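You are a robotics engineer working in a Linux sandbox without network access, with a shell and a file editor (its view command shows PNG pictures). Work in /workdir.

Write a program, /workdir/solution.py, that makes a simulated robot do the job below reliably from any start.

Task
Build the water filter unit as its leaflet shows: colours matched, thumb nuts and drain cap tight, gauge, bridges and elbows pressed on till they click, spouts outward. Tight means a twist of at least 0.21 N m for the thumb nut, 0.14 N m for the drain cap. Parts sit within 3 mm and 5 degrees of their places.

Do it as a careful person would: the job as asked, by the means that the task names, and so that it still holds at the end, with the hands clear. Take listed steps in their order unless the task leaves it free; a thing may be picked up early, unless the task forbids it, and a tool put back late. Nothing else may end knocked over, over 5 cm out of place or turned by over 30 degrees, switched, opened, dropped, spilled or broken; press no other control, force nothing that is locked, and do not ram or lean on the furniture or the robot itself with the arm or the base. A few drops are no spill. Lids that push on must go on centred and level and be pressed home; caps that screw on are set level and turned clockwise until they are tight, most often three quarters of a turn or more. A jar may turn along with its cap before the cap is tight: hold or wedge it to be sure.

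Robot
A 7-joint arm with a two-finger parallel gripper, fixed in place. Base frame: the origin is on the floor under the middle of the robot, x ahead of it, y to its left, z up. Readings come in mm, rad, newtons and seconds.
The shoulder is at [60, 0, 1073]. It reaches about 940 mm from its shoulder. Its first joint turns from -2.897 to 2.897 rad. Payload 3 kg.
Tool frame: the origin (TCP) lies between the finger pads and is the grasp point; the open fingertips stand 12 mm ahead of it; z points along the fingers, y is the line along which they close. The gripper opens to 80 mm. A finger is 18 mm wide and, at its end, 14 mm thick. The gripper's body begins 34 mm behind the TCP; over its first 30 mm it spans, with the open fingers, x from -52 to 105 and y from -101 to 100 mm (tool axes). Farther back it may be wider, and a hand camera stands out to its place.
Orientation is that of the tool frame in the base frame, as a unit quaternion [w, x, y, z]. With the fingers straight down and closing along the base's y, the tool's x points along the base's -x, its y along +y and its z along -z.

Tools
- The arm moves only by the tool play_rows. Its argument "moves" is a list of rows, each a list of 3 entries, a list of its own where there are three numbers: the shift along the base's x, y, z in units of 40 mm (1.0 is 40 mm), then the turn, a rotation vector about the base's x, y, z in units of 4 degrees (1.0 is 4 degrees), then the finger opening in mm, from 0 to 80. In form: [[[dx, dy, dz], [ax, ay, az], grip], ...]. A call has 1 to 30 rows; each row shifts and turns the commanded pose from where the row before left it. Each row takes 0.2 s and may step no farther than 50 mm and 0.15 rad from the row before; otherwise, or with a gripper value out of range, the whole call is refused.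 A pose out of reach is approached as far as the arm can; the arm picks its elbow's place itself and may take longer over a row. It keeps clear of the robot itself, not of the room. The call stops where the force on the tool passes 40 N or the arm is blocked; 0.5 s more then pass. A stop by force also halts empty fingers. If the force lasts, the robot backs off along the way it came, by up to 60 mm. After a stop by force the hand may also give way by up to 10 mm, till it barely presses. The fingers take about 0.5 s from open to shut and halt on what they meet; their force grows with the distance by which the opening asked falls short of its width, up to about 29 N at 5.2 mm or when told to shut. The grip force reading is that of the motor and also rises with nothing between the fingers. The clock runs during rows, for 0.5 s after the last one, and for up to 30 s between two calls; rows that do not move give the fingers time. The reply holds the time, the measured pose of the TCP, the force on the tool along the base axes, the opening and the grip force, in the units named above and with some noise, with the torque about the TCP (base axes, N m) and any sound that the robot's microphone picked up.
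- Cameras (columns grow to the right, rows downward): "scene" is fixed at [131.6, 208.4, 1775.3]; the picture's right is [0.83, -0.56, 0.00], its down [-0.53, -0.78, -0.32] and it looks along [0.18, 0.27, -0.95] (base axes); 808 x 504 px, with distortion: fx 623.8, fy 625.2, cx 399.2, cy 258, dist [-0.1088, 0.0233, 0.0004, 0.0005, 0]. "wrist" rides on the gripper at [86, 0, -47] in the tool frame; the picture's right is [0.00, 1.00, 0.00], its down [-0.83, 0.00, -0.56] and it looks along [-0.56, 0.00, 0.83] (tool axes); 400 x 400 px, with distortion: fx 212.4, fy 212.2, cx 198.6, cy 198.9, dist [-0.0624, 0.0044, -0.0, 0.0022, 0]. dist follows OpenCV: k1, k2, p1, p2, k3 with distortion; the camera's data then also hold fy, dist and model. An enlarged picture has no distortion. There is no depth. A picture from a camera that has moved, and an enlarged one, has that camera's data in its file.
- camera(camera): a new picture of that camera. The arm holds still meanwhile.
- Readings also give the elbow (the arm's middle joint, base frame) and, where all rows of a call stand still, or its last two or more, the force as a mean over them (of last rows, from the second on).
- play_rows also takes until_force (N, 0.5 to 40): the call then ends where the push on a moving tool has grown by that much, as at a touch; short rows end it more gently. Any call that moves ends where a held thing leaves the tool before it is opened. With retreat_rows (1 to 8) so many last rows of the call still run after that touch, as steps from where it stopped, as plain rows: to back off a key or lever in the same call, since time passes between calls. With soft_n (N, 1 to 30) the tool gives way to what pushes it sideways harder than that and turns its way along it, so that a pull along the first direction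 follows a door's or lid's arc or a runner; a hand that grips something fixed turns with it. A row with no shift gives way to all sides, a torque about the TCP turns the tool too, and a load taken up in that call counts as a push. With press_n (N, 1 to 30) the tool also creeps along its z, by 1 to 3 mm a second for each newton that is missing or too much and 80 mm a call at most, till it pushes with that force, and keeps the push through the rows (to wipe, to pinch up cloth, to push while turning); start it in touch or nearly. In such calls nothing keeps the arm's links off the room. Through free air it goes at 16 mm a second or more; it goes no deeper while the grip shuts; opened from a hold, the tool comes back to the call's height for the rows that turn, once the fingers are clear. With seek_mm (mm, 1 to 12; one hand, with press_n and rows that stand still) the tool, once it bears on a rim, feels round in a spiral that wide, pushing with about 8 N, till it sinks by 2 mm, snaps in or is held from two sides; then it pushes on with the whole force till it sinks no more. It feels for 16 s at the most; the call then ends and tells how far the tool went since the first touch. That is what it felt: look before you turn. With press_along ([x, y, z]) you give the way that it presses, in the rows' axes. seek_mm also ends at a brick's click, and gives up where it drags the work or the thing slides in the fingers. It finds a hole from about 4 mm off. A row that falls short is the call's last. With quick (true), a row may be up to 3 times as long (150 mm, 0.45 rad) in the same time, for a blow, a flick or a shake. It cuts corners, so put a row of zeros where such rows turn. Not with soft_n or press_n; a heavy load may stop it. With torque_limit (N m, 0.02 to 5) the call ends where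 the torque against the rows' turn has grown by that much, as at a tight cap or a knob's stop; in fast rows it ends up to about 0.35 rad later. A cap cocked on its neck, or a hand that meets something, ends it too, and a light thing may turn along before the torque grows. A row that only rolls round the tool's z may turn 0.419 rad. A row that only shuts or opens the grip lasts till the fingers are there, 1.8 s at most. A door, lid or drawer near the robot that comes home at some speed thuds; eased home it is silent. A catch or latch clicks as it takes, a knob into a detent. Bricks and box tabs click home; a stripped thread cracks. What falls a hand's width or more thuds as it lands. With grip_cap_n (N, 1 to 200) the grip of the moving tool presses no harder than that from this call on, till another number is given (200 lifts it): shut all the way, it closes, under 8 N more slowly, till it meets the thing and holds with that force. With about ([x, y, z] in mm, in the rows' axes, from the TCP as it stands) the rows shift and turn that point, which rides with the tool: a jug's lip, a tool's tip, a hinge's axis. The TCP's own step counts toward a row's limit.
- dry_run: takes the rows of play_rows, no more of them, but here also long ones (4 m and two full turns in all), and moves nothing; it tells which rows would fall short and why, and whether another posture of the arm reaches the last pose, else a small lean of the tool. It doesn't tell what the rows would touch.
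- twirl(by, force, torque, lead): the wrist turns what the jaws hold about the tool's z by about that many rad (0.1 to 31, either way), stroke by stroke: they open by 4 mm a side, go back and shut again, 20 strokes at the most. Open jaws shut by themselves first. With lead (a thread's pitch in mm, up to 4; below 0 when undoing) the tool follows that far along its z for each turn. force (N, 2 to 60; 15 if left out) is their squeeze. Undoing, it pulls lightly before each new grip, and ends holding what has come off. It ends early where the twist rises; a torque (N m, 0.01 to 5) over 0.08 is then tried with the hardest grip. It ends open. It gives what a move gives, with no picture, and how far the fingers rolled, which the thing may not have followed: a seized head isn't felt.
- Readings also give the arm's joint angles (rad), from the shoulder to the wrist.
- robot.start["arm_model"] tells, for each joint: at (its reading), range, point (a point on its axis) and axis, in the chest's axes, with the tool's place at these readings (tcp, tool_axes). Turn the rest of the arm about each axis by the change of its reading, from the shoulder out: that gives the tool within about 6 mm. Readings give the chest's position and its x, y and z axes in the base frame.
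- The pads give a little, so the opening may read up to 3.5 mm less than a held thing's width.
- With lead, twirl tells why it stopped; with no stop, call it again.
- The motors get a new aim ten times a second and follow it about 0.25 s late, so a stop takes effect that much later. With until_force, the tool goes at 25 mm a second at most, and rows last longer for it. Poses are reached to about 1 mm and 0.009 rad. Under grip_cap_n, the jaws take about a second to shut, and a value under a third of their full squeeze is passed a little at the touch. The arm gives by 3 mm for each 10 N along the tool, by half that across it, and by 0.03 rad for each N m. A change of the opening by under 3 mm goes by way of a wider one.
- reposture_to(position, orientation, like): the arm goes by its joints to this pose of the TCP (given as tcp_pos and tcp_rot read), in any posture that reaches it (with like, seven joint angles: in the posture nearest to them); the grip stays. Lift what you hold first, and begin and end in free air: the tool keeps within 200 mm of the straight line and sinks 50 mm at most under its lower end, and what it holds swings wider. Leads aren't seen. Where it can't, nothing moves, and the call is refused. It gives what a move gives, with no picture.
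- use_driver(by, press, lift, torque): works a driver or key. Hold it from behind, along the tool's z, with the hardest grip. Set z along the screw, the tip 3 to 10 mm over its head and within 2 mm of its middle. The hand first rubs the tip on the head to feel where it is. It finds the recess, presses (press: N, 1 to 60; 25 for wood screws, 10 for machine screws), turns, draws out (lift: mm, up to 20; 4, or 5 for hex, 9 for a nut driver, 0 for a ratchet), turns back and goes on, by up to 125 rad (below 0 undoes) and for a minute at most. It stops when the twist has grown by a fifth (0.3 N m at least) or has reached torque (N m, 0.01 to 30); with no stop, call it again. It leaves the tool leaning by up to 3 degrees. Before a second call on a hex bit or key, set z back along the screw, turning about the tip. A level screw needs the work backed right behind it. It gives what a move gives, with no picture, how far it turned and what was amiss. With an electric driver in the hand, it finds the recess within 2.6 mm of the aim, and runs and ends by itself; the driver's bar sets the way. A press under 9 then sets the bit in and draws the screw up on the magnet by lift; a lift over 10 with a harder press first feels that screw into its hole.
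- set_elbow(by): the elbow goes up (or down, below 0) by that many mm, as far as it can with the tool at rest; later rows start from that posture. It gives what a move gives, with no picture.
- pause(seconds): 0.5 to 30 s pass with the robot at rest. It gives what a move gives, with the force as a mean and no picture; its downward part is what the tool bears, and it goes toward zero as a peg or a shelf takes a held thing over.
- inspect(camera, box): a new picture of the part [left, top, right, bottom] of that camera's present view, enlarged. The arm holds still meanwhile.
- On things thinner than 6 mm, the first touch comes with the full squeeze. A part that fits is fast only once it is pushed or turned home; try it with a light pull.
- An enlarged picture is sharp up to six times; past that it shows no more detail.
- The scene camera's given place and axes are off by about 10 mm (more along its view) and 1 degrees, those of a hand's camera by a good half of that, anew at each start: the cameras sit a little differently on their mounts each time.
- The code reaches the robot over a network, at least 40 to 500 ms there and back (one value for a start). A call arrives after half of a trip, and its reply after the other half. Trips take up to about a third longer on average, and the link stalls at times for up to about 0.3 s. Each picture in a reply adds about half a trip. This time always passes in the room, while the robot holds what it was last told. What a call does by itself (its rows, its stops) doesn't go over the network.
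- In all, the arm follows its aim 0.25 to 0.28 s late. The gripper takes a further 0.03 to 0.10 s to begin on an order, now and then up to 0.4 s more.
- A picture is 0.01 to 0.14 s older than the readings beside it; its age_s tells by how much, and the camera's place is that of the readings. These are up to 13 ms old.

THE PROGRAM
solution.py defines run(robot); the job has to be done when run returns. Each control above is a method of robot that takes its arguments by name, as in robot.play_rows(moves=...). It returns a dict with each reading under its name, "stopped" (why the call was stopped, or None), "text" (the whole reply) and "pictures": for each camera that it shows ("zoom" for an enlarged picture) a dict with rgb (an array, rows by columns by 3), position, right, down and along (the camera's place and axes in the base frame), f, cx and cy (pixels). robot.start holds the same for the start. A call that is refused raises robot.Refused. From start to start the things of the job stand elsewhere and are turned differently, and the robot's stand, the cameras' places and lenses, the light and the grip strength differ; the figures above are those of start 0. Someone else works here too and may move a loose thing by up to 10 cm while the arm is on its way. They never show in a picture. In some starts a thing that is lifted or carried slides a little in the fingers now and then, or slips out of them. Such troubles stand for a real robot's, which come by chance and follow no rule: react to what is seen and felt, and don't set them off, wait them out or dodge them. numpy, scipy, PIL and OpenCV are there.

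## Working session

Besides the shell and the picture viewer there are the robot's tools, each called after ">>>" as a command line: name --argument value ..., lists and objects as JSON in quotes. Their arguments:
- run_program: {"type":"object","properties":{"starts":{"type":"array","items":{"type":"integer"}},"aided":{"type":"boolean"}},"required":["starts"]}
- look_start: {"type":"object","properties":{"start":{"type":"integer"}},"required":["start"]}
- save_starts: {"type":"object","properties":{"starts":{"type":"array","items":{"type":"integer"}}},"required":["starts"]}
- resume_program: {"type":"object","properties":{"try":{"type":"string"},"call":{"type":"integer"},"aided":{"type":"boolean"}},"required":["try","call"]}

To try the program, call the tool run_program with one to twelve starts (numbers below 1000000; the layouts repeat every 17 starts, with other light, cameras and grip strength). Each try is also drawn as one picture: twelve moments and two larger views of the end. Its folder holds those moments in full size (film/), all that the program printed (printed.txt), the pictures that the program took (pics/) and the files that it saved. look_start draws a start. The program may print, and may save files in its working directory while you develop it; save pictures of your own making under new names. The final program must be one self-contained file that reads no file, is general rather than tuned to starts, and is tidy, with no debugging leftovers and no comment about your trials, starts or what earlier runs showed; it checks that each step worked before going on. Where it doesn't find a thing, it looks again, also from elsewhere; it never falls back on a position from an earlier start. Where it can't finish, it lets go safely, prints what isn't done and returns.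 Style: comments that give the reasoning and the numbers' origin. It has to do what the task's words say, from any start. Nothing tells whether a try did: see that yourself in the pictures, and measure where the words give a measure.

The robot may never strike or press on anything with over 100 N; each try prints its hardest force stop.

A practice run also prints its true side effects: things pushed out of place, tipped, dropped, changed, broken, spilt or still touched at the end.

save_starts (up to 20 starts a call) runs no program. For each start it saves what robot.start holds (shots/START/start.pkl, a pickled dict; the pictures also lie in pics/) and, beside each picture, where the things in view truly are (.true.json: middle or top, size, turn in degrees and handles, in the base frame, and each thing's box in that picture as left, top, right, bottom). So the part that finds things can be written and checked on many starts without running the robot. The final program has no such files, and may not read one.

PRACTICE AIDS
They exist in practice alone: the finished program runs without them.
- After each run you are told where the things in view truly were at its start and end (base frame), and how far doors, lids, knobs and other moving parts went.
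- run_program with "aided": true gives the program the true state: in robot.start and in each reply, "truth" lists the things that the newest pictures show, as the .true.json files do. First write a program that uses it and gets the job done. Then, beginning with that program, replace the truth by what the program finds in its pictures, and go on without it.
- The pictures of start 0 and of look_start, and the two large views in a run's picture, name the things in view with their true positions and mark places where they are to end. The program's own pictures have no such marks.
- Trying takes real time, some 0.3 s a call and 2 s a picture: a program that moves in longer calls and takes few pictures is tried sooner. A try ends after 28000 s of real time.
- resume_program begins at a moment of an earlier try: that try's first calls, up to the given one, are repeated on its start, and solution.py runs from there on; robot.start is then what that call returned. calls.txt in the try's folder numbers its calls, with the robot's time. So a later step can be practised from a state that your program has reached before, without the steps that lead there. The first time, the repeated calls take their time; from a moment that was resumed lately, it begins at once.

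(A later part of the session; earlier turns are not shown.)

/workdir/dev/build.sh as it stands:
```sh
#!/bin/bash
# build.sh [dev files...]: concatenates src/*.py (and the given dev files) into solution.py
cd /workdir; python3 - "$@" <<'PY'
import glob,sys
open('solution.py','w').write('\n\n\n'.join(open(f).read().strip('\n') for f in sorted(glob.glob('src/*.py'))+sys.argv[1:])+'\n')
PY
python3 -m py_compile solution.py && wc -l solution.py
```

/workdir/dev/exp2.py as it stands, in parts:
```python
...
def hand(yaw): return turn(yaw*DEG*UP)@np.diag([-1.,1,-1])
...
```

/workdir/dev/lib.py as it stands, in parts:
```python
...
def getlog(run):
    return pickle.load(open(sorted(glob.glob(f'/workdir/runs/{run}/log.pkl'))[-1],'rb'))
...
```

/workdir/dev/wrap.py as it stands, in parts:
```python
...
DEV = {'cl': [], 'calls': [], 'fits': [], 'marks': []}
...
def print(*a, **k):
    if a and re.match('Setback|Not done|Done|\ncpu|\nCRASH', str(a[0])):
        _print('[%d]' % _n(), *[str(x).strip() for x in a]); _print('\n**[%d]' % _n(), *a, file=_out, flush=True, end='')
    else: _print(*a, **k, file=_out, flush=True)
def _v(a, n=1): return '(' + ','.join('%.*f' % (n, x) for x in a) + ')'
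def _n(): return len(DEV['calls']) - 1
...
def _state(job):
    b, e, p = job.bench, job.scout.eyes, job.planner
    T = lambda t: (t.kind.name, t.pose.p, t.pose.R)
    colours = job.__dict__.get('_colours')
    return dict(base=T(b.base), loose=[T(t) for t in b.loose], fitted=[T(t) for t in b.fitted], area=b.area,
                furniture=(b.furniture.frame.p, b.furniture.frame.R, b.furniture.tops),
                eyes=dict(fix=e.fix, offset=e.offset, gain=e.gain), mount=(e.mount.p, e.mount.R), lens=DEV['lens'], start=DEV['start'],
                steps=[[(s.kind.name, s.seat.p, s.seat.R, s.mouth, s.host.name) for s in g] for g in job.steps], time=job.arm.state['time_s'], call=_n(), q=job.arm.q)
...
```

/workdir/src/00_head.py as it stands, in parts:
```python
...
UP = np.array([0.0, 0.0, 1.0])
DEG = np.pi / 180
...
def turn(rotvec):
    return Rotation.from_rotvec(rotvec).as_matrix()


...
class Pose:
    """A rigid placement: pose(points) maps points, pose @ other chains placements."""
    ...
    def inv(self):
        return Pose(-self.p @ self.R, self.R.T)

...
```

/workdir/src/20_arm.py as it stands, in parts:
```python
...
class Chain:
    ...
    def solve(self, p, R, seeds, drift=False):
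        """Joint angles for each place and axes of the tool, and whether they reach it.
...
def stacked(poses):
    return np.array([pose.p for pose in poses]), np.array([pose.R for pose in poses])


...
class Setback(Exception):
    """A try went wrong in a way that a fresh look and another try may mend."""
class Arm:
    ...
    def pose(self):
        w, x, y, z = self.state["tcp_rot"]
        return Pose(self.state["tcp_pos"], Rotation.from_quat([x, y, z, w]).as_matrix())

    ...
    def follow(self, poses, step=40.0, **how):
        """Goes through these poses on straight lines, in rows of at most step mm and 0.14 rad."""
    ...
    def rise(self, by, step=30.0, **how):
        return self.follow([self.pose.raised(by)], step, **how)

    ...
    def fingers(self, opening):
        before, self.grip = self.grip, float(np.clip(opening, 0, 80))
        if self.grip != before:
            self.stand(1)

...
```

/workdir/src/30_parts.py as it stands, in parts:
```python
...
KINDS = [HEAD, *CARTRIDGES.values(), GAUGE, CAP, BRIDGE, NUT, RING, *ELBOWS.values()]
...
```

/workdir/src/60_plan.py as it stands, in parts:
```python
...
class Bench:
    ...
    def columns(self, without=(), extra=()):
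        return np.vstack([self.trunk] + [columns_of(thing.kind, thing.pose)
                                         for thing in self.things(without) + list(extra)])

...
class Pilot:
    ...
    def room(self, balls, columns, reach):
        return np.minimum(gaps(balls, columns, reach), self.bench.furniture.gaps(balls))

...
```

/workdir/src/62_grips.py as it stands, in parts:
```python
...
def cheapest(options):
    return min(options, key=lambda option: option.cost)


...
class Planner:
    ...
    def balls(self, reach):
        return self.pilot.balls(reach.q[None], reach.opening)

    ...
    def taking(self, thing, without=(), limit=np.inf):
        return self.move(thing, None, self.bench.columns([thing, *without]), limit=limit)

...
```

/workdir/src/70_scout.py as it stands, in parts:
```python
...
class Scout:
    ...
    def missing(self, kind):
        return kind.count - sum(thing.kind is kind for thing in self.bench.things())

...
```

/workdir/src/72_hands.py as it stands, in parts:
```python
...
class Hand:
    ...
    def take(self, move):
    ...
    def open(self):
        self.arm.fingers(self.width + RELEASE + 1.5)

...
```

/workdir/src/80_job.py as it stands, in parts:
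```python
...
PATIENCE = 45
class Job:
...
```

```bash
cd /workdir; cat > dev/x_drop.py <<'EOF'
# dev only: lets parts fall on purpose, to practise the recovery
_adv = Job.advance
DROPS = {'todo': None, 'n': 0}
def _adv2(job):
    b, arm = job.bench, job.arm
    rng = DROPS.setdefault('rng', np.random.default_rng(int(abs(DEV['start']['joint angles'][0]) * 1e4) + SEED))
    if DROPS['todo'] is None:
        DROPS['todo'] = ['cartridge'] + list(rng.permutation(['gauge', 'cap', 'bridge', 'nut', 'ring', 'elbow']))[:NDROP - 1]
    trouble = any(not t.stands for t in b.loose) or any(job.scout.missing(k) for k in KINDS)
    if trouble and DROPS['n'] < 7:
        DROPS['n'] += 1; return _adv(job)
    if trouble: print('\n** GAVE UP', end=''); job.patience = 0; return
    if not DROPS['todo']: print('\n** ALL RIGHTED', end=''); job.patience = 0; return
    DEV['marks'].append(_state(job)); job.patience = PATIENCE; DROPS['n'] = 0
    name = DROPS['todo'].pop(0)
    moves = [job.planner.taking(t) for t in b.loose if t.kind.name.endswith(name)]
    m = cheapest(moves)
    if m.cost > 1: return
    DEV['move'] = m; print('\n** #%d DROPPING' % _n(), m.thing.kind.name, _v(b.base.pose.inv()(m.thing.middle), 0), end='')
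    job.hand.take(m)
    tall = name == 'cartridge'; arm.rise(25 if tall else 130); pose = arm.pose
    for _ in range(60):
        spin = pose.R[:, 1] * rng.choice([-1, 1]) * (rng.uniform(18, 25) if tall else rng.uniform(30, 60)) * DEG
        goal = Pose(pose.p, turn(spin) @ pose.R); q, ok = arm.chain.solve(*stacked([goal]), arm.q, drift=True)
        if ok[0] and job.pilot.room(job.pilot.balls(q, 60), b.columns(), 20)[0] > 8:
            if not tall or job.pilot.room(np.insert((goal @ job.hand.held.pose)(m.thing.kind.corners), 3, 0, 1)[None], b.columns(), 9)[0] > 3: arm.follow([goal]); break
    arm.fingers(arm.width + 30); arm.rise(40); arm.follow([Pose(arm.pose.p, pose.R)]); arm.fingers(0)
    job.scout.unsure.append(m.thing)
    raise Setback('dropped on purpose')
Job.advance = _adv2
SEED, NDROP = 0, 4
EOF
sleep 420; cat dev/a.txt dev/b.txt
```

```text
0 103s a a DROP nut((70,156)t180 nut(70,156) c6.6 t90 a . . nut(59,120) c2.7 t0 . DROP cart(214,55)t90 cart(214,55) c2.6 t90 cart(-44,-209) c0.5 t0 . DROP cart(-313,-62)t90 cart(-313,-62) c0.2 t90 cart(-284,-149) c0.1 t0 . . . . . . . . . . . . . .
1 48s a a DROP gaug(216,1)t90 gaug(216,1) c1.7 t90 gaug(-75,-195) c1.2 t0 . . . . . . DROP ring(-222,-49)t90 ring(-222,-49) c2.1 t0 . . . . . . . . DROP brid(-203,-146)t90 brid(-203,-146) c1.4 t0 . . . .
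2 113s a a a DROP cart(229,92)t90 cart(229,92) c8.3 t90 cart(-270,-89) c0.1 t0 a . . DROP cart(-260,-30)t90 cart(-260,-30) c0.3 t90 cart(-270,-60) c0.1 t0 DROP cart(253,15)t90 cart(253,15) c0.5 t90 cart(-270,-60) c0.1 t0 . . . . . . . . . . . . . . . .
3 91s DROP nut((265,77)t180 . . DROP cart(-283,-148)t90 nut(265,77) c8.1 t90 cart(-283,-148) c0.1 t0 nut(-284,-90) c1.0 t0 . . . . . . . . . DROP nut((-291,-119)t90 nut(-291,-119) c0.9 t0 . . . . . . .
4 159s a a a DROP cart(78,148)t90 cart(78,148) c2.4 t90 cart(-15,119) c0.5 t0 a . . . . . . DROP ring(-227,-54)t90 ring(-227,-54) c1.6 t90 ring(-330,-150) c0.7 t0 DROP ring(-311,-169)t90 ring(-311,-169) c0.7 t0 . . . . . . . . . . . .
5 83s a a a a DROP cart(-197,190)t90 a cart(-197,190) c2.5 t90 cart(-239,-104) c0.4 t0 . . . DROP cart(-260,27)t90 cart(-260,27) c2.1 t90 cart(-240,-104) c0.4 t0 . . DROP cart(-92,123)t90 **STUCK [('green cartridge', array([-93., 123.,  22.]), 90, inf)]
6 71s a a . . . . . . . DROP ring(-214,-215)t90 ring(-214,-215) c0.7 t0 . . . . . DROP nut((241,268)t180 nut(241,268) c3.1 t90 nut(-180,-210) c0.9 t0 DROP nut((-222,-199)t90 nut(-222,-199) c1.6 t0 . . . . . .
7 163s a a a a a a DROP cart(-199,138)t90 a . . . DROP cart(272,221)t90 . **STUCK [('green cartridge', array([-199.,  138.,   22.]), 90, inf), ('teal cartridge', array([273., 221.,  22.]), 90, inf)]
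8 116s a a a a a a a . DROP cap((223,-19)t90 cap(223,-19) c1.6 t0 DROP cap((208,-151)t90 cap(208,-151) c1.6 t90 cap(210,-194) c0.7 t0 . . . DROP cart(-257,53)t90 cart(-257,53) c1.3 t90 cart(-269,-134) c0.1 t0 . . . . . . . . . . . . . .
9 109s a a a a a . . . DROP cart(47,-214)t90 cart(47,-214) c1.8 t90 cart(59,-209) c0.2 t0 . . . . . . . . DROP nut((213,-81)t90 nut(213,-81) c2.0 t0 DROP nut((83,-197)t180 nut(83,-197) c2.8 t90 nut(-224,-149) c0.9 t0 . . . . . . .
10 211s a a a DROP elbo(101,134)t90 elbo(101,134) c1.5 t90 a a elbo(-255,105) c2.2 t0 a . . . . . DROP cart(-292,19)t90 DROP brid(-307,78)t180 cart(-292,19) c0.6 t90 brid(-307,78) c1.8 t180 cart(-224,-195) c0.1 t0 brid(-300,-15) c3.0 t90 brid(-224,-195) c1.3 t0 . . . . . . . . . . . . .
11 98s DROP cap((-101,145)t90 cap(-101,145) c1.6 t90 cap(210,-90) c1.0 t0 a DROP brid(-22,116)t180 . . brid(-22,116) c10.3 t135 brid(44,-195) c2.8 t90 brid(210,-120) c1.5 t0 . DROP cart(-240,98)t90 a cart(-240,98) c2.4 t90 cart(224,149) c0.3 t0 . . . . . . . . . . . . . . .
12 130s a a DROP elbo(16,81)t180 DROP cart(-211,118)t90 DROP brid(-294,84)t90 cart(-211,118) c2.8 t90 brid(-294,84) c2.5 t90 cart(-240,120) c1.3 t0 a a brid(225,-179) c2.3 t0 . . . . . . . . . . . . . . . . . **STUCK [('blue elbow', array([17., 81., 15.]), 180, inf)]
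13 43s a a . . DROP cart(-321,-110)t90 cart(-321,-110) c0.4 t0 DROP cart(252,-188)t90 cart(252,-188) c1.9 t90 cart(-180,-210) c0.1 t0 . . . DROP cart(142,137)t90 **STUCK [('orange cartridge', array([143., 138.,  22.]), 90, inf)]
14 43s a a a . . . . . . . . DROP ring(-229,-175)t90 ring(-229,-175) c0.7 t0 . . . . . . . . . .
15 89s a a a DROP elbo(252,105)t90 . . . . . . . . . . . . . . . . DROP elbo(195,-213)t180 elbo(195,-213) c2.7 t90 elbo(239,-209) c1.5 t0 . **STUCK [('blue elbow', array([252., 106.,   8.]), 90, inf)]
16 58s a a DROP cart(-228,99)t90 a cart(-228,99) c1.7 t90 cart(-194,105) c0.2 t0 DROP gaug(201,-58)t90 gaug(201,-58) c0.9 t90 gaug(-254,105) c0.8 t0 . . DROP cart(-30,-213)t90 a cart(-30,-213) c1.3 t0 . . . . . . . . . . . . . . . .
```

```bash
cd /workdir; dev/build.sh dev/wrap.py dev/x_drop.py
```

```text
2717 solution.py
```

>>> run_program --starts '[1,3,6,11,13,14]' --aided true

```text
start 1: the program ran to its end; ended at 952 s after 598 calls; force stops 0; side effects: none; picture: runs/030_start1/film.png
truly, at the start (base frame, mm): filter base middle [487.0, 340.0, 841.0], turned -46.0 degrees; sediment cartridge middle [654.0, 361.0, 814.0], turned 166.0 degrees; carbon cartridge middle [419.0, 713.0, 814.0], turned -45.0 degrees; membrane cartridge middle [583.0, 425.0, 814.0], turned -174.0 degrees; mineral cartridge middle [307.0, 593.0, 814.0], turned 147.0 degrees; seal ring middle [195.0, 346.0, 744.0], turned 145.0 degrees; seal ring middle [447.0, 541.0, 744.0], turned 146.0 degrees; seal ring middle [365.0, 525.0, 744.0], turned -149.0 degrees; seal ring middle [304.0, 466.0, 744.0], turned -107.0 degrees; filter head middle [355.0, 316.0, 757.0], turned -44.0 degrees; pressure gauge middle [627.0, 175.0, 754.0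], turned -151.0 degrees; drain cap middle [467.0, 98.0, 749.0], turned 155.0 degrees; thumb nut middle [723.0, 321.0, 748.0], turned -99.0 degrees; thumb nut middle [814.0, 337.0, 748.0], turned 77.0 degrees; bridge pipe middle [176.0, 418.0, 755.0], turned 151.0 degrees; bridge pipe middle [256.0, 301.0, 755.0], turned 56.0 degrees
truly, at the end (base frame, mm): filter base middle [486.0, 339.0, 841.0], turned -46.0 degrees; sediment cartridge middle [259.0, 328.0, 762.0], turned -142.0 degrees; carbon cartridge middle [419.0, 713.0, 814.0], turned -45.0 degrees; membrane cartridge middle [523.0, 336.0, 840.0], turned 179.0 degrees; mineral cartridge middle [307.0, 593.0, 814.0], turned 147.0 degrees; seal ring middle [-22.0, 510.0, 744.0], turned 143.0 degrees; seal ring middle [447.0, 541.0, 744.0], turned 146.0 degrees; seal ring middle [365.0, 525.0, 744.0], turned -149.0 degrees; seal ring middle [304.0, 466.0, 744.0], turned -107.0 degrees; filter head middle [355.0, 316.0, 757.0], turned -44.0 degrees; pressure gauge middle [422.0, 358.0, 780.0], turned 107.0 degrees; drain cap middle [502.0, 275.0, 775.0], turned 69.0 degrees; thumb nut middle [492.0, 159.0, 748.0], turned -120.0 degrees; thumb nut middle [225.0, 484.0, 748.0], turned -135.0 degrees; bridge pipe middle [177.0, 425.0, 755.0], turned 138.0 degrees; bridge pipe middle [723.0, 328.0, 755.0], turned 30.0 degrees
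[124] Setback: dropped on purpose
[598] Not done: orange cartridge, black cartridge, green cartridge, seal ring, seal ring, seal ring, seal ring, head, thumb nut, thumb nut, bridge, bridge, bridge, red elbow, blue elbow
[598] cpu 212 s, rss 439, calls 599, pictures 121

start 3: the program ran to its end; ended at 1922 s after 864 calls; force stops 0; side effects: fu bridge1 on the floor; picture: runs/030_start3/film.png
truly, at the start (base frame, mm): filter base middle [534.0, 435.0, 841.0], turned -45.0 degrees; sediment cartridge middle [659.0, 522.0, 814.0], turned 2.0 degrees; carbon cartridge middle [221.0, 541.0, 814.0], turned -139.0 degrees; membrane cartridge middle [709.0, 450.0, 814.0], turned -90.0 degrees; mineral cartridge middle [454.0, 684.0, 814.0], turned -164.0 degrees; seal ring middle [371.0, 676.0, 744.0], turned 131.0 degrees; seal ring middle [379.0, 612.0, 744.0], turned -179.0 degrees; seal ring middle [340.0, 481.0, 744.0], turned -99.0 degrees; seal ring middle [325.0, 585.0, 744.0], turned -96.0 degrees; filter head middle [509.0, 301.0, 757.0], turned -43.0 degrees; pressure gauge middle [773.0, 373.0, 754.0], turned 47.0 degrees; drain cap middle [716.0, 284.0, 749.0], turned -137.0 degrees; thumb nut middle [794.0, 315.0, 748.0], turned 33.0 degrees; thumb nut middle [536.0, 151.0, 748.0], turned 77.0 degrees; bridge pipe middle [297.0, 386.0, 755.0], turned -176.0 degrees; bridge pipe middle [439.0, 259.0, 755.0], turned -113.0 degrees
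truly, at the end (base frame, mm): filter base middle [533.0, 435.0, 841.0], turned -45.0 degrees; sediment cartridge middle [659.0, 522.0, 814.0], turned 2.0 degrees; carbon cartridge middle [249.0, 552.0, 814.0], turned 129.0 degrees; membrane cartridge middle [709.0, 450.0, 814.0], turned -90.0 degrees; mineral cartridge middle [454.0, 684.0, 814.0], turned -164.0 degrees; seal ring middle [371.0, 676.0, 744.0], turned 131.0 degrees; seal ring middle [379.0, 612.0, 744.0], turned -179.0 degrees; seal ring middle [351.0, 484.0, 744.0], turned -98.0 degrees; seal ring middle [325.0, 585.0, 744.0], turned -96.0 degrees; filter head middle [509.0, 301.0, 757.0], turned -43.0 degrees; pressure gauge middle [469.0, 453.0, 780.0], turned -29.0 degrees; drain cap middle [550.0, 370.0, 775.0], turned -113.0 degrees; thumb nut middle [271.0, 467.0, 748.0], turned 67.0 degrees; thumb nut middle [536.0, 151.0, 748.0], turned 77.0 degrees; bridge pipe middle [297.0, 386.0, 755.0], turned -176.0 degrees; bridge pipe middle [478.0, 202.0, 755.0], turned -98.0 degrees
[124] Setback: dropped on purpose
[315] Setback: dropped on purpose
[363] Setback: dropped on purpose
[835] Setback: the black cartridge isn't where it was
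[864] Not done: orange cartridge, black cartridge, teal cartridge, green cartridge, seal ring, seal ring, seal ring, seal ring, head, thumb nut, thumb nut, bridge, bridge, bridge, red elbow, blue elbow
[864] cpu 419 s, rss 450, calls 865, pictures 193

start 6: the program ran to its end; ended at 723 s after 461 calls; force stops 0; side effects: none; picture: runs/030_start6/film.png
truly, at the start (base frame, mm): filter base middle [322.0, 435.0, 841.0], turned -45.0 degrees; sediment cartridge middle [452.0, 503.0, 814.0], turned -144.0 degrees; carbon cartridge middle [178.0, 624.0, 814.0], turned 90.0 degrees; membrane cartridge middle [545.0, 378.0, 814.0], turned -46.0 degrees; mineral cartridge middle [218.0, 704.0, 814.0], turned 147.0 degrees; seal ring middle [342.0, 608.0, 744.0], turned 50.0 degrees; seal ring middle [375.0, 568.0, 744.0], turned 50.0 degrees; seal ring middle [5.0, 451.0, 744.0], turned 50.0 degrees; seal ring middle [52.0, 666.0, 744.0], turned 164.0 degrees; filter head middle [240.0, 354.0, 757.0], turned -45.0 degrees; pressure gauge middle [247.0, 211.0, 754.0], turned 139.0 degrees; drain cap middle [405.0, 173.0, 749.0], turned -35.0 degrees; thumb nut middle [679.0, 447.0, 748.0], turned -158.0 degrees; thumb nut middle [515.0, 266.0, 748.0], turned -125.0 degrees; bridge pipe middle [109.0, 534.0, 755.0], turned 67.0 degrees; bridge pipe middle [150.0, 287.0, 755.0], turned 93.0 degrees
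truly, at the end (base frame, mm): filter base middle [322.0, 434.0, 841.0], turned -45.0 degrees; sediment cartridge middle [484.0, 432.0, 762.0], turned 72.0 degrees; carbon cartridge middle [319.0, 471.0, 840.0], turned 25.0 degrees; membrane cartridge middle [358.0, 431.0, 840.0], turned -106.0 degrees; mineral cartridge middle [218.0, 704.0, 814.0], turned 147.0 degrees; seal ring middle [342.0, 608.0, 744.0], turned 50.0 degrees; seal ring middle [375.0, 568.0, 744.0], turned 50.0 degrees; seal ring middle [5.0, 451.0, 744.0], turned 50.0 degrees; seal ring middle [52.0, 666.0, 744.0], turned 164.0 degrees; filter head middle [240.0, 354.0, 757.0], turned -45.0 degrees; pressure gauge middle [257.0, 452.0, 780.0], turned -166.0 degrees; drain cap middle [339.0, 370.0, 775.0], turned -93.0 degrees; thumb nut middle [679.0, 447.0, 748.0], turned -158.0 degrees; thumb nut middle [515.0, 266.0, 748.0], turned -125.0 degrees; bridge pipe middle [109.0, 534.0, 755.0], turned 67.0 degrees; bridge pipe middle [150.0, 287.0, 755.0], turned 93.0 degrees
[124] Setback: dropped on purpose
[217] Setback: no clear way there
[461] Not done: orange cartridge, green cartridge, seal ring, seal ring, seal ring, seal ring, head, thumb nut, thumb nut, bridge, bridge, bridge, red elbow, blue elbow
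[461] cpu 186 s, rss 455, calls 462, pictures 90

start 11: the program ran to its end; ended at 837 s after 489 calls; force stops 0; side effects: none; picture: runs/030_start11/film.png
truly, at the start (base frame, mm): filter base middle [318.0, 495.0, 841.0], turned -44.0 degrees; sediment cartridge middle [487.0, 483.0, 814.0], turned 150.0 degrees; carbon cartridge middle [239.0, 777.0, 814.0], turned -39.0 degrees; membrane cartridge middle [590.0, 419.0, 814.0], turned -53.0 degrees; mineral cartridge middle [70.0, 706.0, 814.0], turned -113.0 degrees; seal ring middle [62.0, 499.0, 744.0], turned 149.0 degrees; seal ring middle [159.0, 673.0, 744.0], turned -71.0 degrees; seal ring middle [138.0, 613.0, 744.0], turned 173.0 degrees; seal ring middle [270.0, 727.0, 744.0], turned -137.0 degrees; filter head middle [237.0, 414.0, 757.0], turned -43.0 degrees; pressure gauge middle [357.0, 240.0, 754.0], turned -22.0 degrees; drain cap middle [361.0, 679.0, 749.0], turned 74.0 degrees; thumb nut middle [529.0, 376.0, 748.0], turned -67.0 degrees; thumb nut middle [285.0, 274.0, 748.0], turned -88.0 degrees; bridge pipe middle [80.0, 573.0, 755.0], turned 13.0 degrees; bridge pipe middle [439.0, 549.0, 755.0], turned -76.0 degrees
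truly, at the end (base frame, mm): filter base middle [318.0, 495.0, 841.0], turned -44.0 degrees; sediment cartridge middle [389.0, 266.0, 762.0], turned 151.0 degrees; carbon cartridge middle [239.0, 777.0, 814.0], turned -39.0 degrees; membrane cartridge middle [590.0, 419.0, 814.0], turned -53.0 degrees; mineral cartridge middle [70.0, 706.0, 814.0], turned -113.0 degrees; seal ring middle [62.0, 499.0, 744.0], turned 149.0 degrees; seal ring middle [159.0, 673.0, 744.0], turned -71.0 degrees; seal ring middle [138.0, 613.0, 744.0], turned 173.0 degrees; seal ring middle [270.0, 727.0, 744.0], turned -137.0 degrees; filter head middle [237.0, 414.0, 757.0], turned -43.0 degrees; pressure gauge middle [253.0, 511.0, 780.0], turned 50.0 degrees; drain cap middle [97.0, 459.0, 749.0], turned -170.0 degrees; thumb nut middle [529.0, 376.0, 748.0], turned -67.0 degrees; thumb nut middle [285.0, 274.0, 748.0], turned -88.0 degrees; bridge pipe middle [80.0, 573.0, 755.0], turned 13.0 degrees; bridge pipe middle [214.0, 323.0, 755.0], turned -53.0 degrees
[125] Setback: dropped on purpose
[364] Setback: the orange cartridge isn't where it was
[489] Not done: drain cap, orange cartridge, black cartridge, teal cartridge, green cartridge, seal ring, seal ring, seal ring, seal ring, head, thumb nut, thumb nut, bridge, bridge, bridge, red elbow, blue elbow
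[489] cpu 236 s, rss 471, calls 490, pictures 124

start 13: the program ran to its end; ended at 774 s after 474 calls; force stops 0; side effects: none; picture: runs/030_start13/film.png
truly, at the start (base frame, mm): filter base middle [392.0, 506.0, 841.0], turned -45.0 degrees; sediment cartridge middle [558.0, 493.0, 814.0], turned -81.0 degrees; carbon cartridge middle [75.0, 666.0, 814.0], turned -88.0 degrees; membrane cartridge middle [444.0, 154.0, 814.0], turned 61.0 degrees; mineral cartridge middle [243.0, 715.0, 814.0], turned -128.0 degrees; seal ring middle [169.0, 617.0, 744.0], turned 41.0 degrees; seal ring middle [48.0, 549.0, 744.0], turned -6.0 degrees; seal ring middle [444.0, 603.0, 744.0], turned -26.0 degrees; seal ring middle [105.0, 576.0, 744.0], turned -19.0 degrees; filter head middle [314.0, 426.0, 757.0], turned -44.0 degrees; pressure gauge middle [509.0, 322.0, 754.0], turned -38.0 degrees; drain cap middle [620.0, 409.0, 749.0], turned 172.0 degrees; thumb nut middle [447.0, 286.0, 748.0], turned -141.0 degrees; thumb nut middle [578.0, 352.0, 748.0], turned 157.0 degrees; bridge pipe middle [196.0, 455.0, 755.0], turned -79.0 degrees; bridge pipe middle [303.0, 342.0, 755.0], turned 156.0 degrees
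truly, at the end (base frame, mm): filter base middle [392.0, 505.0, 841.0], turned -45.0 degrees; sediment cartridge middle [596.0, 471.0, 762.0], turned -104.0 degrees; carbon cartridge middle [389.0, 542.0, 840.0], turned -118.0 degrees; membrane cartridge middle [429.0, 503.0, 840.0], turned 45.0 degrees; mineral cartridge middle [468.0, 462.0, 840.0], turned -33.0 degrees; seal ring middle [169.0, 617.0, 744.0], turned 41.0 degrees; seal ring middle [48.0, 549.0, 744.0], turned -6.0 degrees; seal ring middle [222.0, 378.0, 744.0], turned 19.0 degrees; seal ring middle [105.0, 576.0, 744.0], turned -19.0 degrees; filter head middle [314.0, 426.0, 757.0], turned -44.0 degrees; pressure gauge middle [328.0, 523.0, 780.0], turned 117.0 degrees; drain cap middle [409.0, 441.0, 775.0], turned -80.0 degrees; thumb nut middle [447.0, 286.0, 748.0], turned -141.0 degrees; thumb nut middle [578.0, 352.0, 748.0], turned 157.0 degrees; bridge pipe middle [196.0, 455.0, 755.0], turned -79.0 degrees; bridge pipe middle [303.0, 342.0, 755.0], turned 156.0 degrees
[125] Setback: dropped on purpose
[474] Not done: orange cartridge, seal ring, seal ring, seal ring, seal ring, head, thumb nut, thumb nut, bridge, bridge, bridge, red elbow, blue elbow
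[474] cpu 152 s, rss 440, calls 475, pictures 85

start 14: the program ran to its end; ended at 1005 s after 619 calls; force stops 0; side effects: none; picture: runs/030_start14/film.png
truly, at the start (base frame, mm): filter base middle [560.0, 254.0, 841.0], turned -46.0 degrees; sediment cartridge middle [864.0, 212.0, 814.0], turned 141.0 degrees; carbon cartridge middle [596.0, 408.0, 814.0], turned 154.0 degrees; membrane cartridge middle [809.0, 139.0, 814.0], turned -136.0 degrees; mineral cartridge middle [531.0, 478.0, 814.0], turned 164.0 degrees; seal ring middle [277.0, 292.0, 744.0], turned 116.0 degrees; seal ring middle [325.0, 428.0, 744.0], turned 0.0 degrees; seal ring middle [351.0, 203.0, 744.0], turned -74.0 degrees; seal ring middle [289.0, 382.0, 744.0], turned 46.0 degrees; filter head middle [486.0, 174.0, 757.0], turned -47.0 degrees; pressure gauge middle [555.0, -7.0, 754.0], turned -170.0 degrees; drain cap middle [648.0, 333.0, 749.0], turned 25.0 degrees; thumb nut middle [638.0, -12.0, 748.0], turned -54.0 degrees; thumb nut middle [733.0, 232.0, 748.0], turned 120.0 degrees; bridge pipe middle [402.0, 164.0, 755.0], turned 137.0 degrees; bridge pipe middle [335.0, 320.0, 755.0], turned -90.0 degrees
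truly, at the end (base frame, mm): filter base middle [560.0, 254.0, 841.0], turned -46.0 degrees; sediment cartridge middle [518.0, 331.0, 840.0], turned -45.0 degrees; carbon cartridge middle [648.0, 400.0, 762.0], turned 52.0 degrees; membrane cartridge middle [597.0, 250.0, 840.0], turned -162.0 degrees; mineral cartridge middle [635.0, 211.0, 840.0], turned -97.0 degrees; seal ring middle [277.0, 292.0, 744.0], turned 116.0 degrees; seal ring middle [325.0, 428.0, 744.0], turned 0.0 degrees; seal ring middle [351.0, 203.0, 744.0], turned -74.0 degrees; seal ring middle [289.0, 382.0, 744.0], turned 46.0 degrees; filter head middle [486.0, 174.0, 757.0], turned -47.0 degrees; pressure gauge middle [496.0, 272.0, 780.0], turned 30.0 degrees; drain cap middle [576.0, 189.0, 775.0], turned 173.0 degrees; thumb nut middle [638.0, -12.0, 748.0], turned -54.0 degrees; thumb nut middle [392.0, 447.0, 748.0], turned 160.0 degrees; bridge pipe middle [402.0, 164.0, 755.0], turned 137.0 degrees; bridge pipe middle [335.0, 320.0, 755.0], turned -90.0 degrees
[135] Setback: dropped on purpose
[619] Not done: black cartridge, seal ring, seal ring, seal ring, seal ring, head, thumb nut, thumb nut, bridge, bridge, bridge, red elbow, blue elbow
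[619] cpu 254 s, rss 438, calls 620, pictures 129
```

```bash
cd /workdir; for s in 1 6 11 13 14; do echo "== $s"; sed -n '/DROPPING/,$p' runs/030_start$s/dev.txt | cut -c1-210 | grep -v '^$'; done
```

```text
== 1
** #104 DROPPING orange cartridge (100,137,74) pin(-0.6,1.2)0.78
**[124] Setback: dropped on purpose base(-0.4,-0.1)0.93
  #150 exam orange cartridge(59,120,22) t90 -> (60,120,22) t90 m1.03 sc0.87 old0.00 YES TRUE(-4.2,0.8,0.0) t90
#150 survey 3 ['orange cartridge'] -> []
#150 thumb nut(178,159)>(135,-120) c0.5 L10 s0.0 pin(-1.1,1.9)0.87 hold(-0.7,0.3,0.7)0.90
#177 thumb nut(228,234)>(-285,-90) c0.2 L20 s0.0 pin(1.0,2.5)0.92 hold(-0.3,-0.2,1.9)0.55
#206 orange cartridge FALLEN(2,73)>(-69,-194) c1.3 L20 s0.0 pin(-1.4,0.1)0.53 hold-skip TRUE(-0.8,-0.4,-4.2) t175
  #256 exam orange cartridge(327,114,48) t90 -> (328,117,22) t90 m-0.07 sc-0.23 old0.00 no TRUE(-170.0,-7.1,-8.0) t0
  #265 exam orange cartridge(358,136,22) t90 -> (370,136,22) t90 m0.21 sc0.25 old0.30 no TRUE(-212.2,10.4,-8.0) t0
  #281 exam orange cartridge(159,-27,178) t90 -> (165,-24,49) t90 m0.08 sc0.00 old0.00 no TRUE(44.9,-27.9,-34.4) t0
  #294 exam bridge(-354,-232,8) t90 -> (-354,-234,9) t90 m1.30 sc0.95 old0.00 YES TRUE(0.1,0.1,-0.4) t90
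  #304 exam bridge(-275,-164,15) t0 -> (-275,-165,15) t0 m1.27 sc0.93 old0.00 YES TRUE(-0.2,0.0,0.1) t0
  #314 exam seal ring(-472,-248,4) t0 -> (-474,-251,5) t0 m1.30 sc1.00 old0.00 YES TRUE(0.3,0.6,-0.7) t0
#314 survey 3 ['orange cartridge'] -> ['orange cartridge']
  #352 exam orange cartridge(-178,-168,100) t0 -> (-153,-172,22) t90 m1.08 sc0.85 old0.00 YES TRUE(3.1,-3.3,0.0) t90
#352 survey 8 ['orange cartridge'] -> []
#352 bridge FALLEN(-340,-238)>(170,164) c1.4 L45 s0.0 pin(-0.4,0.1)0.86 hold(-0.3,-0.4,-1.0)0.75
  #400 exam bridge(171,163,15) t0 -> (171,164,15) t0 m1.35 sc0.95 old0.00 YES TRUE(0.1,0.1,0.1) t0
#400 survey 3 ['bridge'] -> []
#400 gauge(216,-11) c0.1 L0 s0.0 pin(1.0,0.1)0.87 hold(0.5,-0.8,-1.0)0.73 aim(0.1,-0.6)0.89 SEEK end(-0.3,-0.9,0.2)
#431 drain cap(162,-181) c0.8 L0 s0.0 pin(0.5,1.7)0.92 hold(-0.5,-0.3,0.8)0.74 aim(1.3,1.0)0.82 T(-3,18,20,22,21,23,25)True end(1.2,-1.1,-2.8) base(-0.1,-0.4)0.93
#565 teal cartridge(6,130) c0.0 L0 s0.0 pin(-0.5,3.1)0.88 hold(0.2,-0.3,-0.2)0.89 aim(0.5,0.6)0.86 end(0.5,0.7,-0.1) ver(0.2,0.5,0.6)0.81
** GAVE UP
**[598] Not done: orange cartridge, black cartridge, green cartridge, seal ring, seal ring, seal ring, seal ring, head, thumb nut, thumb nut, bridge, bridge, bridge, red elbow, blue elbow
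**[598] 
cpu 212 s, rss 439, calls 599, pictures 121
== 6
** #104 DROPPING orange cartridge (44,141,74) pin(0.8,-2.1)0.79
**[124] Setback: dropped on purpose base(0.1,-0.3)0.93
  #150 exam orange cartridge(141,120,74) t0 -> (112,106,22) t90 m0.55 sc0.61 old0.00 no TRUE(8.6,1.5,0.7) t90
  #159 exam orange cartridge(100,101,74) t0 -> (114,111,22) t90 m1.05 sc0.92 old0.00 YES TRUE(4.0,-0.7,0.7) t90
#159 survey 3 ['orange cartridge'] -> []
#159 teal cartridge(199,119)>(-135,-210) c0.3 L0 s0.0 pin(-0.1,-1.4)0.80 hold(0.3,-0.4,0.0)0.70
#185 blue elbow(188,47)>(-285,-120) c1.4 L20 s0.8 pin(-1.2,1.4,2.5)0.92 hold(-0.5,-0.2,-0.7)0.53
#217 gauge(105,-211) c0.2 L30 s0.0
**[217] Setback: no clear way there base(-0.2,0.2)0.92
#235 gauge(106,-211) c0.3 L10 s0.0 pin(-1.6,1.0)0.67 hold(-0.1,-0.5,-0.6)0.57 aim(-0.6,0.3)0.85 end(1.0,0.2,-0.0)
#266 drain cap(245,-126) c1.0 L0 s0.0 pin(0.4,0.7)0.91 hold(-0.0,-0.5,0.4)0.49 aim(1.7,-0.5)0.83 T(-9,14,18,20,26,25)True end(1.5,-0.8,-2.3) base(0.7,-0.8)0.93
#395 black cartridge(-236,33) c0.0 L0 s0.0 pin(1.8,1.0)0.87 hold(0.2,-0.5,-0.1)0.78 aim(1.1,-0.4)0.79 end(0.2,0.5,-0.1) ver(-0.0,-0.2,0.5)0.87
#428 teal cartridge(-135,-209) c0.0 L10 s0.0 pin(-0.3,-0.9)0.83 hold(-0.0,-0.0,0.2)0.71 aim(0.4,-0.9)0.83 end(0.2,0.5,0.1) ver(-0.2,-0.2,0.6)0.88
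** GAVE UP
**[461] Not done: orange cartridge, green cartridge, seal ring, seal ring, seal ring, seal ring, head, thumb nut, thumb nut, bridge, bridge, bridge, red elbow, blue elbow
**[461] 
cpu 186 s, rss 455, calls 462, pictures 90
== 11
** #105 DROPPING orange cartridge (131,109,74) pin(-0.1,0.2)0.86
**[125] Setback: dropped on purpose base(-0.2,0.0)0.92
  #151 exam orange cartridge(52,131,74) t0 -> (75,147,22) t90 m1.03 sc0.76 old0.00 YES TRUE(-4.6,1.0,0.3) t90
  #161 exam bridge(20,162,15) t0 -> (20,162,15) t0 m1.28 sc0.92 old0.00 YES TRUE(0.6,-0.4,0.5) t0
#161 survey 3 ['orange cartridge'] -> []
#161 drain cap(-96,163)>(-135,-180) c1.7 L10 s0.0 pin(-0.1,0.5)0.79 hold(-1.1,0.2,-0.8)0.89
#188 bridge(20,162)>(45,-195) c1.9 L0 s0.0 pin(0.1,0.6,0.3)0.89 hold(0.6,0.7,2.2)0.54
#216 gauge(205,-158) c0.1 L10 s0.0 pin(-0.1,0.1)0.68 hold(-0.3,2.6,-1.0)0.86*APPLIED aim(0.3,-1.0)0.90 SEEK end(0.0,-0.6,0.4)
#250 orange cartridge FALLEN(11,110)>(177,-186) c3.4 L10 s-0.4 pin(1.2,-0.3)0.60 hold(0.2,-0.0,0.2)0.53 TRUE(-4.8,-1.2,0.4) t85
  #299 exam orange cartridge(435,77,48) t90 -> (433,77,22) t90 m0.01 sc-0.05 old0.00 no TRUE(-93.5,168.0,52.3) t0
  #308 exam orange cartridge(507,56,48) t90 -> (502,55,22) t90 m-0.06 sc-0.24 old0.00 no TRUE(-127.8,231.3,52.3) t0
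  #318 exam orange cartridge(461,97,22) t90 -> (462,99,22) t90 m0.25 sc0.36 old0.34 no TRUE(-129.3,172.1,52.3) t0
#318 survey 3 ['orange cartridge'] -> ['orange cartridge']
  #356 exam orange cartridge(204,-118,22) t90 -> (204,-118,22) t90 m1.05 sc0.83 old0.00 YES TRUE(-4.4,-2.1,0.3) t90
#356 survey 8 ['orange cartridge'] -> []
#356 orange cartridge FALLEN(172,-184)>(205,-124) c0.5 L20 s0.0 pin(-1.8,-1.4)0.48
**[364] Setback: the orange cartridge isn't where it was base(0.2,-0.4)0.92
  #392 exam orange cartridge(204,-118,22) t90 -> (204,-118,22) t90 m1.06 sc0.83 old0.00 YES TRUE(-4.3,-2.1,0.3) t90
#392 survey 3 ['orange cartridge'] -> []
#392 orange cartridge FALLEN(171,-184)>(205,-124) c1.0 L20 s0.0 pin(-1.6,-1.1)0.52 hold-skip TRUE(-0.5,-0.2,-2.9) t175 !![419 play_r] heard: thud
  #442 exam orange cartridge(281,-58,48) t90 -> (281,-47,22) t90 m0.98 sc0.78 old0.00 YES TRUE(-3.9,-0.3,0.3) t90
#442 survey 3 ['orange cartridge'] -> []
#442 orange cartridge FALLEN(228,-99)>(192,-48) c3.1 L0 s0.0 pin(-0.3,-0.7)0.65 hold(0.0,-0.0,0.2)0.56 TRUE(1.8,3.5,-0.8) t95
  #487 exam orange cartridge(209,-116,22) t90 -> (210,-116,22) t90 m1.28 sc0.82 old0.00 YES TRUE(0.3,-0.6,0.3) t90
#487 survey 3 ['orange cartridge'] -> []
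** GAVE UP
**[489] Not done: drain cap, orange cartridge, black cartridge, teal cartridge, green cartridge, seal ring, seal ring, seal ring, seal ring, head, thumb nut, thumb nut, bridge, bridge, bridge, red elbow, blue e
**[489] 
cpu 236 s, rss 471, calls 490, pictures 124
== 13
** #105 DROPPING orange cartridge (125,110,74) pin(-0.4,-1.0)0.88
**[125] Setback: dropped on purpose base(0.1,-0.1)0.92
  #155 exam orange cartridge(163,122,22) t90 -> (167,121,22) t90 m1.27 sc0.77 old0.00 YES TRUE(-0.2,-0.3,-0.2) t90
#155 survey 3 ['orange cartridge'] -> []
#155 drain cap(229,93)>(-225,-210) c1.4 L30 s0.0 pin(0.5,0.5)0.77 hold-skip
#183 seal ring(-33,104)>(-30,-210) c0.6 L10 s0.4 pin(1.6,1.3)0.92 hold(0.3,-0.0,-0.7)0.88
#212 gauge(212,-46) c0.0 L0 s0.0 pin(1.5,0.9)0.80 hold(0.0,-0.6,-1.5)0.65 aim(-0.5,0.2)0.83 end(0.5,0.0,-0.0)
#242 drain cap(-225,-211) c0.6 L0 s0.0 pin(-0.8,0.3)0.91 hold(-0.3,-0.0,0.1)0.60 aim(1.4,0.7)0.89 T(-10,13,14,20,13,23,23)True end(0.2,-1.3,-2.5) base(-0.0,-0.6)0.92
#375 black cartridge(-339,-113) c0.0 L0 s0.0 pin(1.7,-1.2)0.83 hold(0.4,-0.6,-0.2)0.78 aim(0.1,0.7)0.88 end(0.0,0.4,0.1) ver(-0.3,0.0,0.6)0.82
#407 teal cartridge(287,-210) c0.0 L10 s0.0 pin(1.4,0.6)0.86 hold(0.4,-0.8,-0.1)0.83 aim(0.3,0.6)0.89 end(0.4,0.3,-0.2) ver(0.1,0.1,1.0)0.88
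#439 green cartridge(-255,42) c0.3 L0 s0.0 pin(0.1,-1.1)0.74 hold(0.2,-0.9,-0.0)0.73 aim(0.0,1.1)0.89 end(0.1,0.7,-0.3) ver(0.8,0.1,0.8)0.79
** GAVE UP
**[474] Not done: orange cartridge, seal ring, seal ring, seal ring, seal ring, head, thumb nut, thumb nut, bridge, bridge, bridge, red elbow, blue elbow
**[474] 
cpu 152 s, rss 440, calls 475, pictures 85
== 14
** #115 DROPPING black cartridge (-85,134,74) pin(-0.8,-0.0)0.80
**[135] Setback: dropped on purpose base(-0.0,-0.3)0.93
  #153 exam black cartridge(-308,443,48) t90 -> (-271,407,82) t88 m0.26 sc0.47 old0.01 no TRUE(-131.3,-253.0,-7.5) t0
  #162 exam black cartridge(-66,175,74) t0 -> (-63,175,74) t0 m0.31 sc0.23 old0.07 no TRUE(7.2,-20.3,-51.6) t90
  #171 exam black cartridge(95,209,48) t90 -> (88,219,22) t90 m0.42 sc0.46 old0.58 no TRUE(-129.5,57.1,0.7) t90
  #182 exam drain cap(11,103,9) t0 -> (10,103,9) t0 m1.12 sc0.91 old0.00 YES TRUE(-0.2,-0.2,0.8) t0
#182 survey 3 ['black cartridge'] -> ['black cartridge']
  #216 exam black cartridge(-161,141,100) t0 -> (-167,137,99) t0 m0.26 sc0.00 old0.00 no TRUE(-10.6,9.6,-24.0) t0
  #226 exam black cartridge(-314,-333,22) t90 -> (-311,-334,22) t90 m0.02 sc0.00 old0.02 no TRUE(174.4,48.7,-17.3) t0
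  #236 exam black cartridge(-76,179,74) t0 -> (-72,176,74) t0 m0.32 sc0.22 old0.01 no TRUE(13.1,-27.6,-51.6) t90
#236 survey 8 ['black cartridge'] -> ['black cartridge']
  #272 exam black cartridge(-195,-312,74) t0 -> (-193,-315,74) t0 m0.06 sc0.00 old0.03 no TRUE(77.6,119.9,-69.6) t0
  #283 exam black cartridge(-33,-314,100) t0 -> (-143,-510,74) t0 m0.50 sc0.00 old0.00 no TRUE(257.0,202.6,-69.6) t0
  #293 exam black cartridge(-57,170,100) t0 -> (-57,167,74) t0 m0.30 sc0.06 old0.08 no TRUE(8.8,-10.6,-51.6) t90
#293 survey 8 ['black cartridge'] -> ['black cartridge']
#293 thumb nut(136,109)>(-255,15) c0.7 L20 s0.0 pin(0.5,0.1)0.77 hold(-1.0,0.7,0.2)0.80
#318 blue elbow(229,-16)>(30,-180) c1.1 L20 s0.0 pin(2.0,0.9,3.4)0.92 hold(-0.3,0.0,1.2)0.93
#347 gauge(184,-185) c0.1 L0 s0.0 pin(-0.2,0.4)0.72 hold(-0.3,-0.1,-1.7)0.75 aim(0.9,0.9)0.84 end(0.2,-0.1,-0.0)
#378 drain cap(10,103) c1.0 L0 s0.4 pin(-0.7,-0.4)0.92 hold(-0.5,0.2,0.7)0.65 aim(1.0,0.5)0.87 T(-3,16,15,18,21,23,23)True end(0.8,-0.5,-2.9) base(-0.2,-0.3)0.93
#509 teal cartridge(256,100) c0.0 L0 s0.0 pin(-0.1,-0.5)0.81 hold(0.5,-0.3,-0.2)0.76 aim(0.3,0.1)0.90 end(-0.0,0.6,-0.1) ver(-0.1,0.3,0.4)0.81
#540 orange cartridge(242,191) c0.1 L20 s0.0 pin(-0.4,-0.6)0.77 hold-skip aim(0.3,0.3)0.82 end(-0.1,-0.2,0.1) ver(-0.7,-0.2,0.6)0.86
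#576 green cartridge(-181,137) c0.3 L0 s0.0 pin(-1.2,-1.0)0.77 hold(0.5,-0.2,-0.3)0.79 aim(0.5,0.1)0.79 end(-0.4,1.0,-0.1) ver(0.1,0.2,0.7)0.73
** GAVE UP
**[619] Not done: black cartridge, seal ring, seal ring, seal ring, seal ring, head, thumb nut, thumb nut, bridge, bridge, bridge, red elbow, blue elbow
**[619] 
cpu 254 s, rss 438, calls 620, pictures 129
```

```bash
cd /workdir; for s in 3; do echo "== $s"; sed -n '/DROPPING/,$p' runs/030_start$s/dev.txt | cut -c1-210 | grep -v '^$'; done; cat dev/pv2.py; python3 - <<'EOF'
exec(open('/workdir/dev/lib.py').read())
L=getlog('030_start14')
print([(i,c[0]) for i,c in enumerate(L['calls']) if c[2].get('pictures') and 135<i<165])
EOF
```

```text
== 3
** #104 DROPPING black cartridge (-296,-147,74) pin(-1.6,-0.7)0.77
**[124] Setback: dropped on purpose base(0.1,0.3)0.92
  #151 exam black cartridge(-305,-222,74) t0 -> (-308,-194,22) t90 m0.70 sc0.38 old0.00 no TRUE(-4.2,-1.6,0.0) t90
  #160 exam black cartridge(-293,-173,74) t0 -> (-308,-194,22) t90 m0.72 sc0.32 old0.00 no TRUE(-3.9,-1.9,0.0) t90
#160 survey 3 ['black cartridge'] -> ['black cartridge']
  #197 exam black cartridge(-62,-383,74) t0 -> (-62,-425,74) t0 m0.10 sc-0.00 old0.00 no TRUE(107.4,206.7,-59.2) t0
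  #207 exam black cartridge(-308,-194,22) t90 -> (-308,-194,22) t90 m0.72 sc0.42 old0.00 YES TRUE(-4.2,-1.8,0.0) t90
#207 survey 8 ['black cartridge'] -> []
#207 thumb nut(268,99)>(-210,-165) c0.5 L20 s0.0 pin(0.7,1.2)0.77 hold(-0.8,1.3,0.5)0.83
#235 black cartridge FALLEN(-328,-266)>(-285,-120) c0.1 L40 s0.0 pin(-0.9,0.7)0.66 hold(0.1,0.6,0.2)0.63 TRUE(-0.3,-0.5,-4.2) t180
  #282 exam black cartridge(-285,-118,74) t0 -> (-285,-120,78) t0 m0.93 sc0.87 old0.00 YES TRUE(-0.0,0.1,-4.2) t180
  #293 exam gauge(220,127,14) t0 -> (212,126,14) t0 m1.10 sc0.82 old0.00 YES TRUE(-0.9,0.6,-0.0) t0
#293 survey 3 ['black cartridge'] -> []
** #293 DROPPING seal ring (-168,-104,4) pin(-2.5,0.4)0.93 !![312 play_r] heard: thud
**[315] Setback: dropped on purpose base(0.5,-0.4)0.92
  #343 exam seal ring(-164,-95,4) t0 -> (-164,-95,4) t0 m1.43 sc0.99 old0.02 YES TRUE(-0.7,0.4,0.2) t0
#343 survey 3 ['seal ring'] -> []
** #343 DROPPING bridge (57,-192,15) pin(0.2,0.2,-0.3)0.80 !![360 play_r] heard: thud !![361 play_r] heard: thud, thud, thud
**[363] Setback: dropped on purpose base(-0.4,0.2)0.92
  #391 exam bridge(58,-192,15) t0 -> (58,-192,15) t0 m0.03 sc0.00 old0.00 no TRUE(70.0,42.9,2.1) t0
  #401 exam red elbow(-16,-201,8) t90 -> (-16,-201,7) t90 m1.36 sc0.98 old0.00 YES TRUE(-83.9,81.7,7.7) t0
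#401 survey 3 ['bridge'] -> ['bridge']
#426 survey 8 ['bridge'] -> ['bridge']
  #461 exam bridge(354,-94,8) t90 -> (361,-92,-2) t92 m0.25 sc0.42 old0.51 no TRUE(-7.7,170.5,11.1) t0
#461 survey 8 ['bridge'] -> ['bridge']
#461 black cartridge(-286,-119)>(-285,-120) c0.3 L0 s0.0 pin(-0.2,0.4)0.66 hold(-0.0,-0.7,-0.3)0.61 TRUE(0.1,0.0,-3.3) t180
#487 red elbow FALLEN(-1,-207)>(166,-174) c2.9 L30 s0.0 pin(-0.2,-0.6,0.3)0.92 hold(-0.2,-0.3,0.4)0.91
  #538 exam bridge(421,95,15) t180 -> (420,96,15) t180 m0.31 sc0.35 old0.39 no TRUE(-182.3,80.1,-5.9) t0
  #550 exam red elbow(183,-162,8) t90 -> (184,-161,7) t90 m1.34 sc0.97 old0.00 YES TRUE(-13.5,-39.3,0.7) t0
#550 survey 3 ['bridge', 'red elbow'] -> ['bridge']
#550 red elbow FALLEN(172,-174)>(-31,-207) c1.3 L0 s0.0 pin(-1.2,-0.4)0.91 hold(-0.3,-0.1,-1.1)0.90
  #586 exam bridge(516,113,8) t90 -> (516,113,8) t90 m0.46 sc0.00 old0.03 no TRUE(-262.3,136.1,0.6) t0
  #591 exam bridge(460,82,35) t90 -> (451,89,28) t81 m0.30 sc0.35 old0.31 no TRUE(-199.3,106.9,-19.0) t0
  #603 exam red elbow(-15,-210,7) t90 -> (-13,-208,7) t90 m1.31 sc0.98 old0.00 YES TRUE(-81.5,89.1,7.7) t0
#603 survey 3 ['bridge', 'red elbow'] -> ['bridge']
#603 red elbow FALLEN(-29,-205)>(32,-219) c1.5 L20 s0.0 pin(-0.6,-1.4,-0.3)0.79 hold-skip
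  #654 exam red elbow(28,-214,15) t0 -> (27,-213,15) t0 m1.30 sc0.96 old0.00 YES TRUE(106.2,35.8,2.1) t0
#654 survey 3 ['bridge', 'red elbow'] -> ['bridge']
#654 gauge(212,126) c0.7 L40 s0.0 pin(0.2,0.3)0.77 hold-skip aim(-1.2,1.1)0.65 end(0.7,-0.5,0.2)
#688 drain cap(235,23) c0.8 L0 s0.4 pin(0.1,0.5)0.90 hold(-0.2,-0.2,0.6)0.69 aim(-0.9,0.9)0.82 T(-6,13,18,15,21,23,22,17,27)True end(0.4,-1.1,-3.0) base(-0.2,-0.8,-0.3)0.92
#826 black cartridge(-284,-121) c0.0 L0 s0.0 pin(2.0,1.6)0.44
**[835] Setback: the black cartridge isn't where it was base(-0.2,0.0)0.92
  #862 exam black cartridge(-284,-119,74) t0 -> (-284,-121,78) t0 m0.94 sc0.88 old0.00 YES TRUE(-0.1,-0.1,-4.3) t180
#862 survey 3 ['black cartridge', 'bridge'] -> ['bridge']
** GAVE UP
**[864] Not done: orange cartridge, black cartridge, teal cartridge, green cartridge, seal ring, seal ring, seal ring, seal ring, head, thumb nut, thumb nut, bridge, bridge, bridge, red elbow, blue elbow
**[864] 
cpu 419 s, rss 450, calls 865, pictures 193
# pv2.py size run:call ... : shows the pictures of these calls
exec(open('/workdir/dev/lib.py').read())
ims=[]; logs={}
for a in sys.argv[2:]:
    run,ns=a.split(':'); L=logs.get(run) or logs.setdefault(run,getlog(run))
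    for n in ns.split(','):
        i=max(i for i in range(int(n)+1) if L['calls'][i][2].get('pictures'))
        im=unpack(list(L['calls'][i][2]['pictures'].values())[0])['rgb'][...,::-1].copy()
        k=int(sys.argv[1])/im.shape[0]; im=cv2.resize(im,None,fx=k,fy=k,interpolation=cv2.INTER_AREA)
        cv2.putText(im,'%s %d'%(run[4:],i),(3,14),0,.5,(0,255,255),1); ims.append(im)
tile(ims,min(len(ims),1500//int(sys.argv[1])))
[(140, 'camera'), (141, 'inspect'), (142, 'inspect'), (143, 'camera'), (146, 'camera'), (149, 'camera'), (152, 'camera'), (153, 'inspect'), (156, 'inspect'), (159, 'inspect'), (162, 'inspect')]
```

```bash
cd /workdir; python3 dev/pv2.py 370 030_start14:146,149,152,156 030_start3:145,148,151,207 030_start1:144,147,150,213
```

```text
(no output)
```

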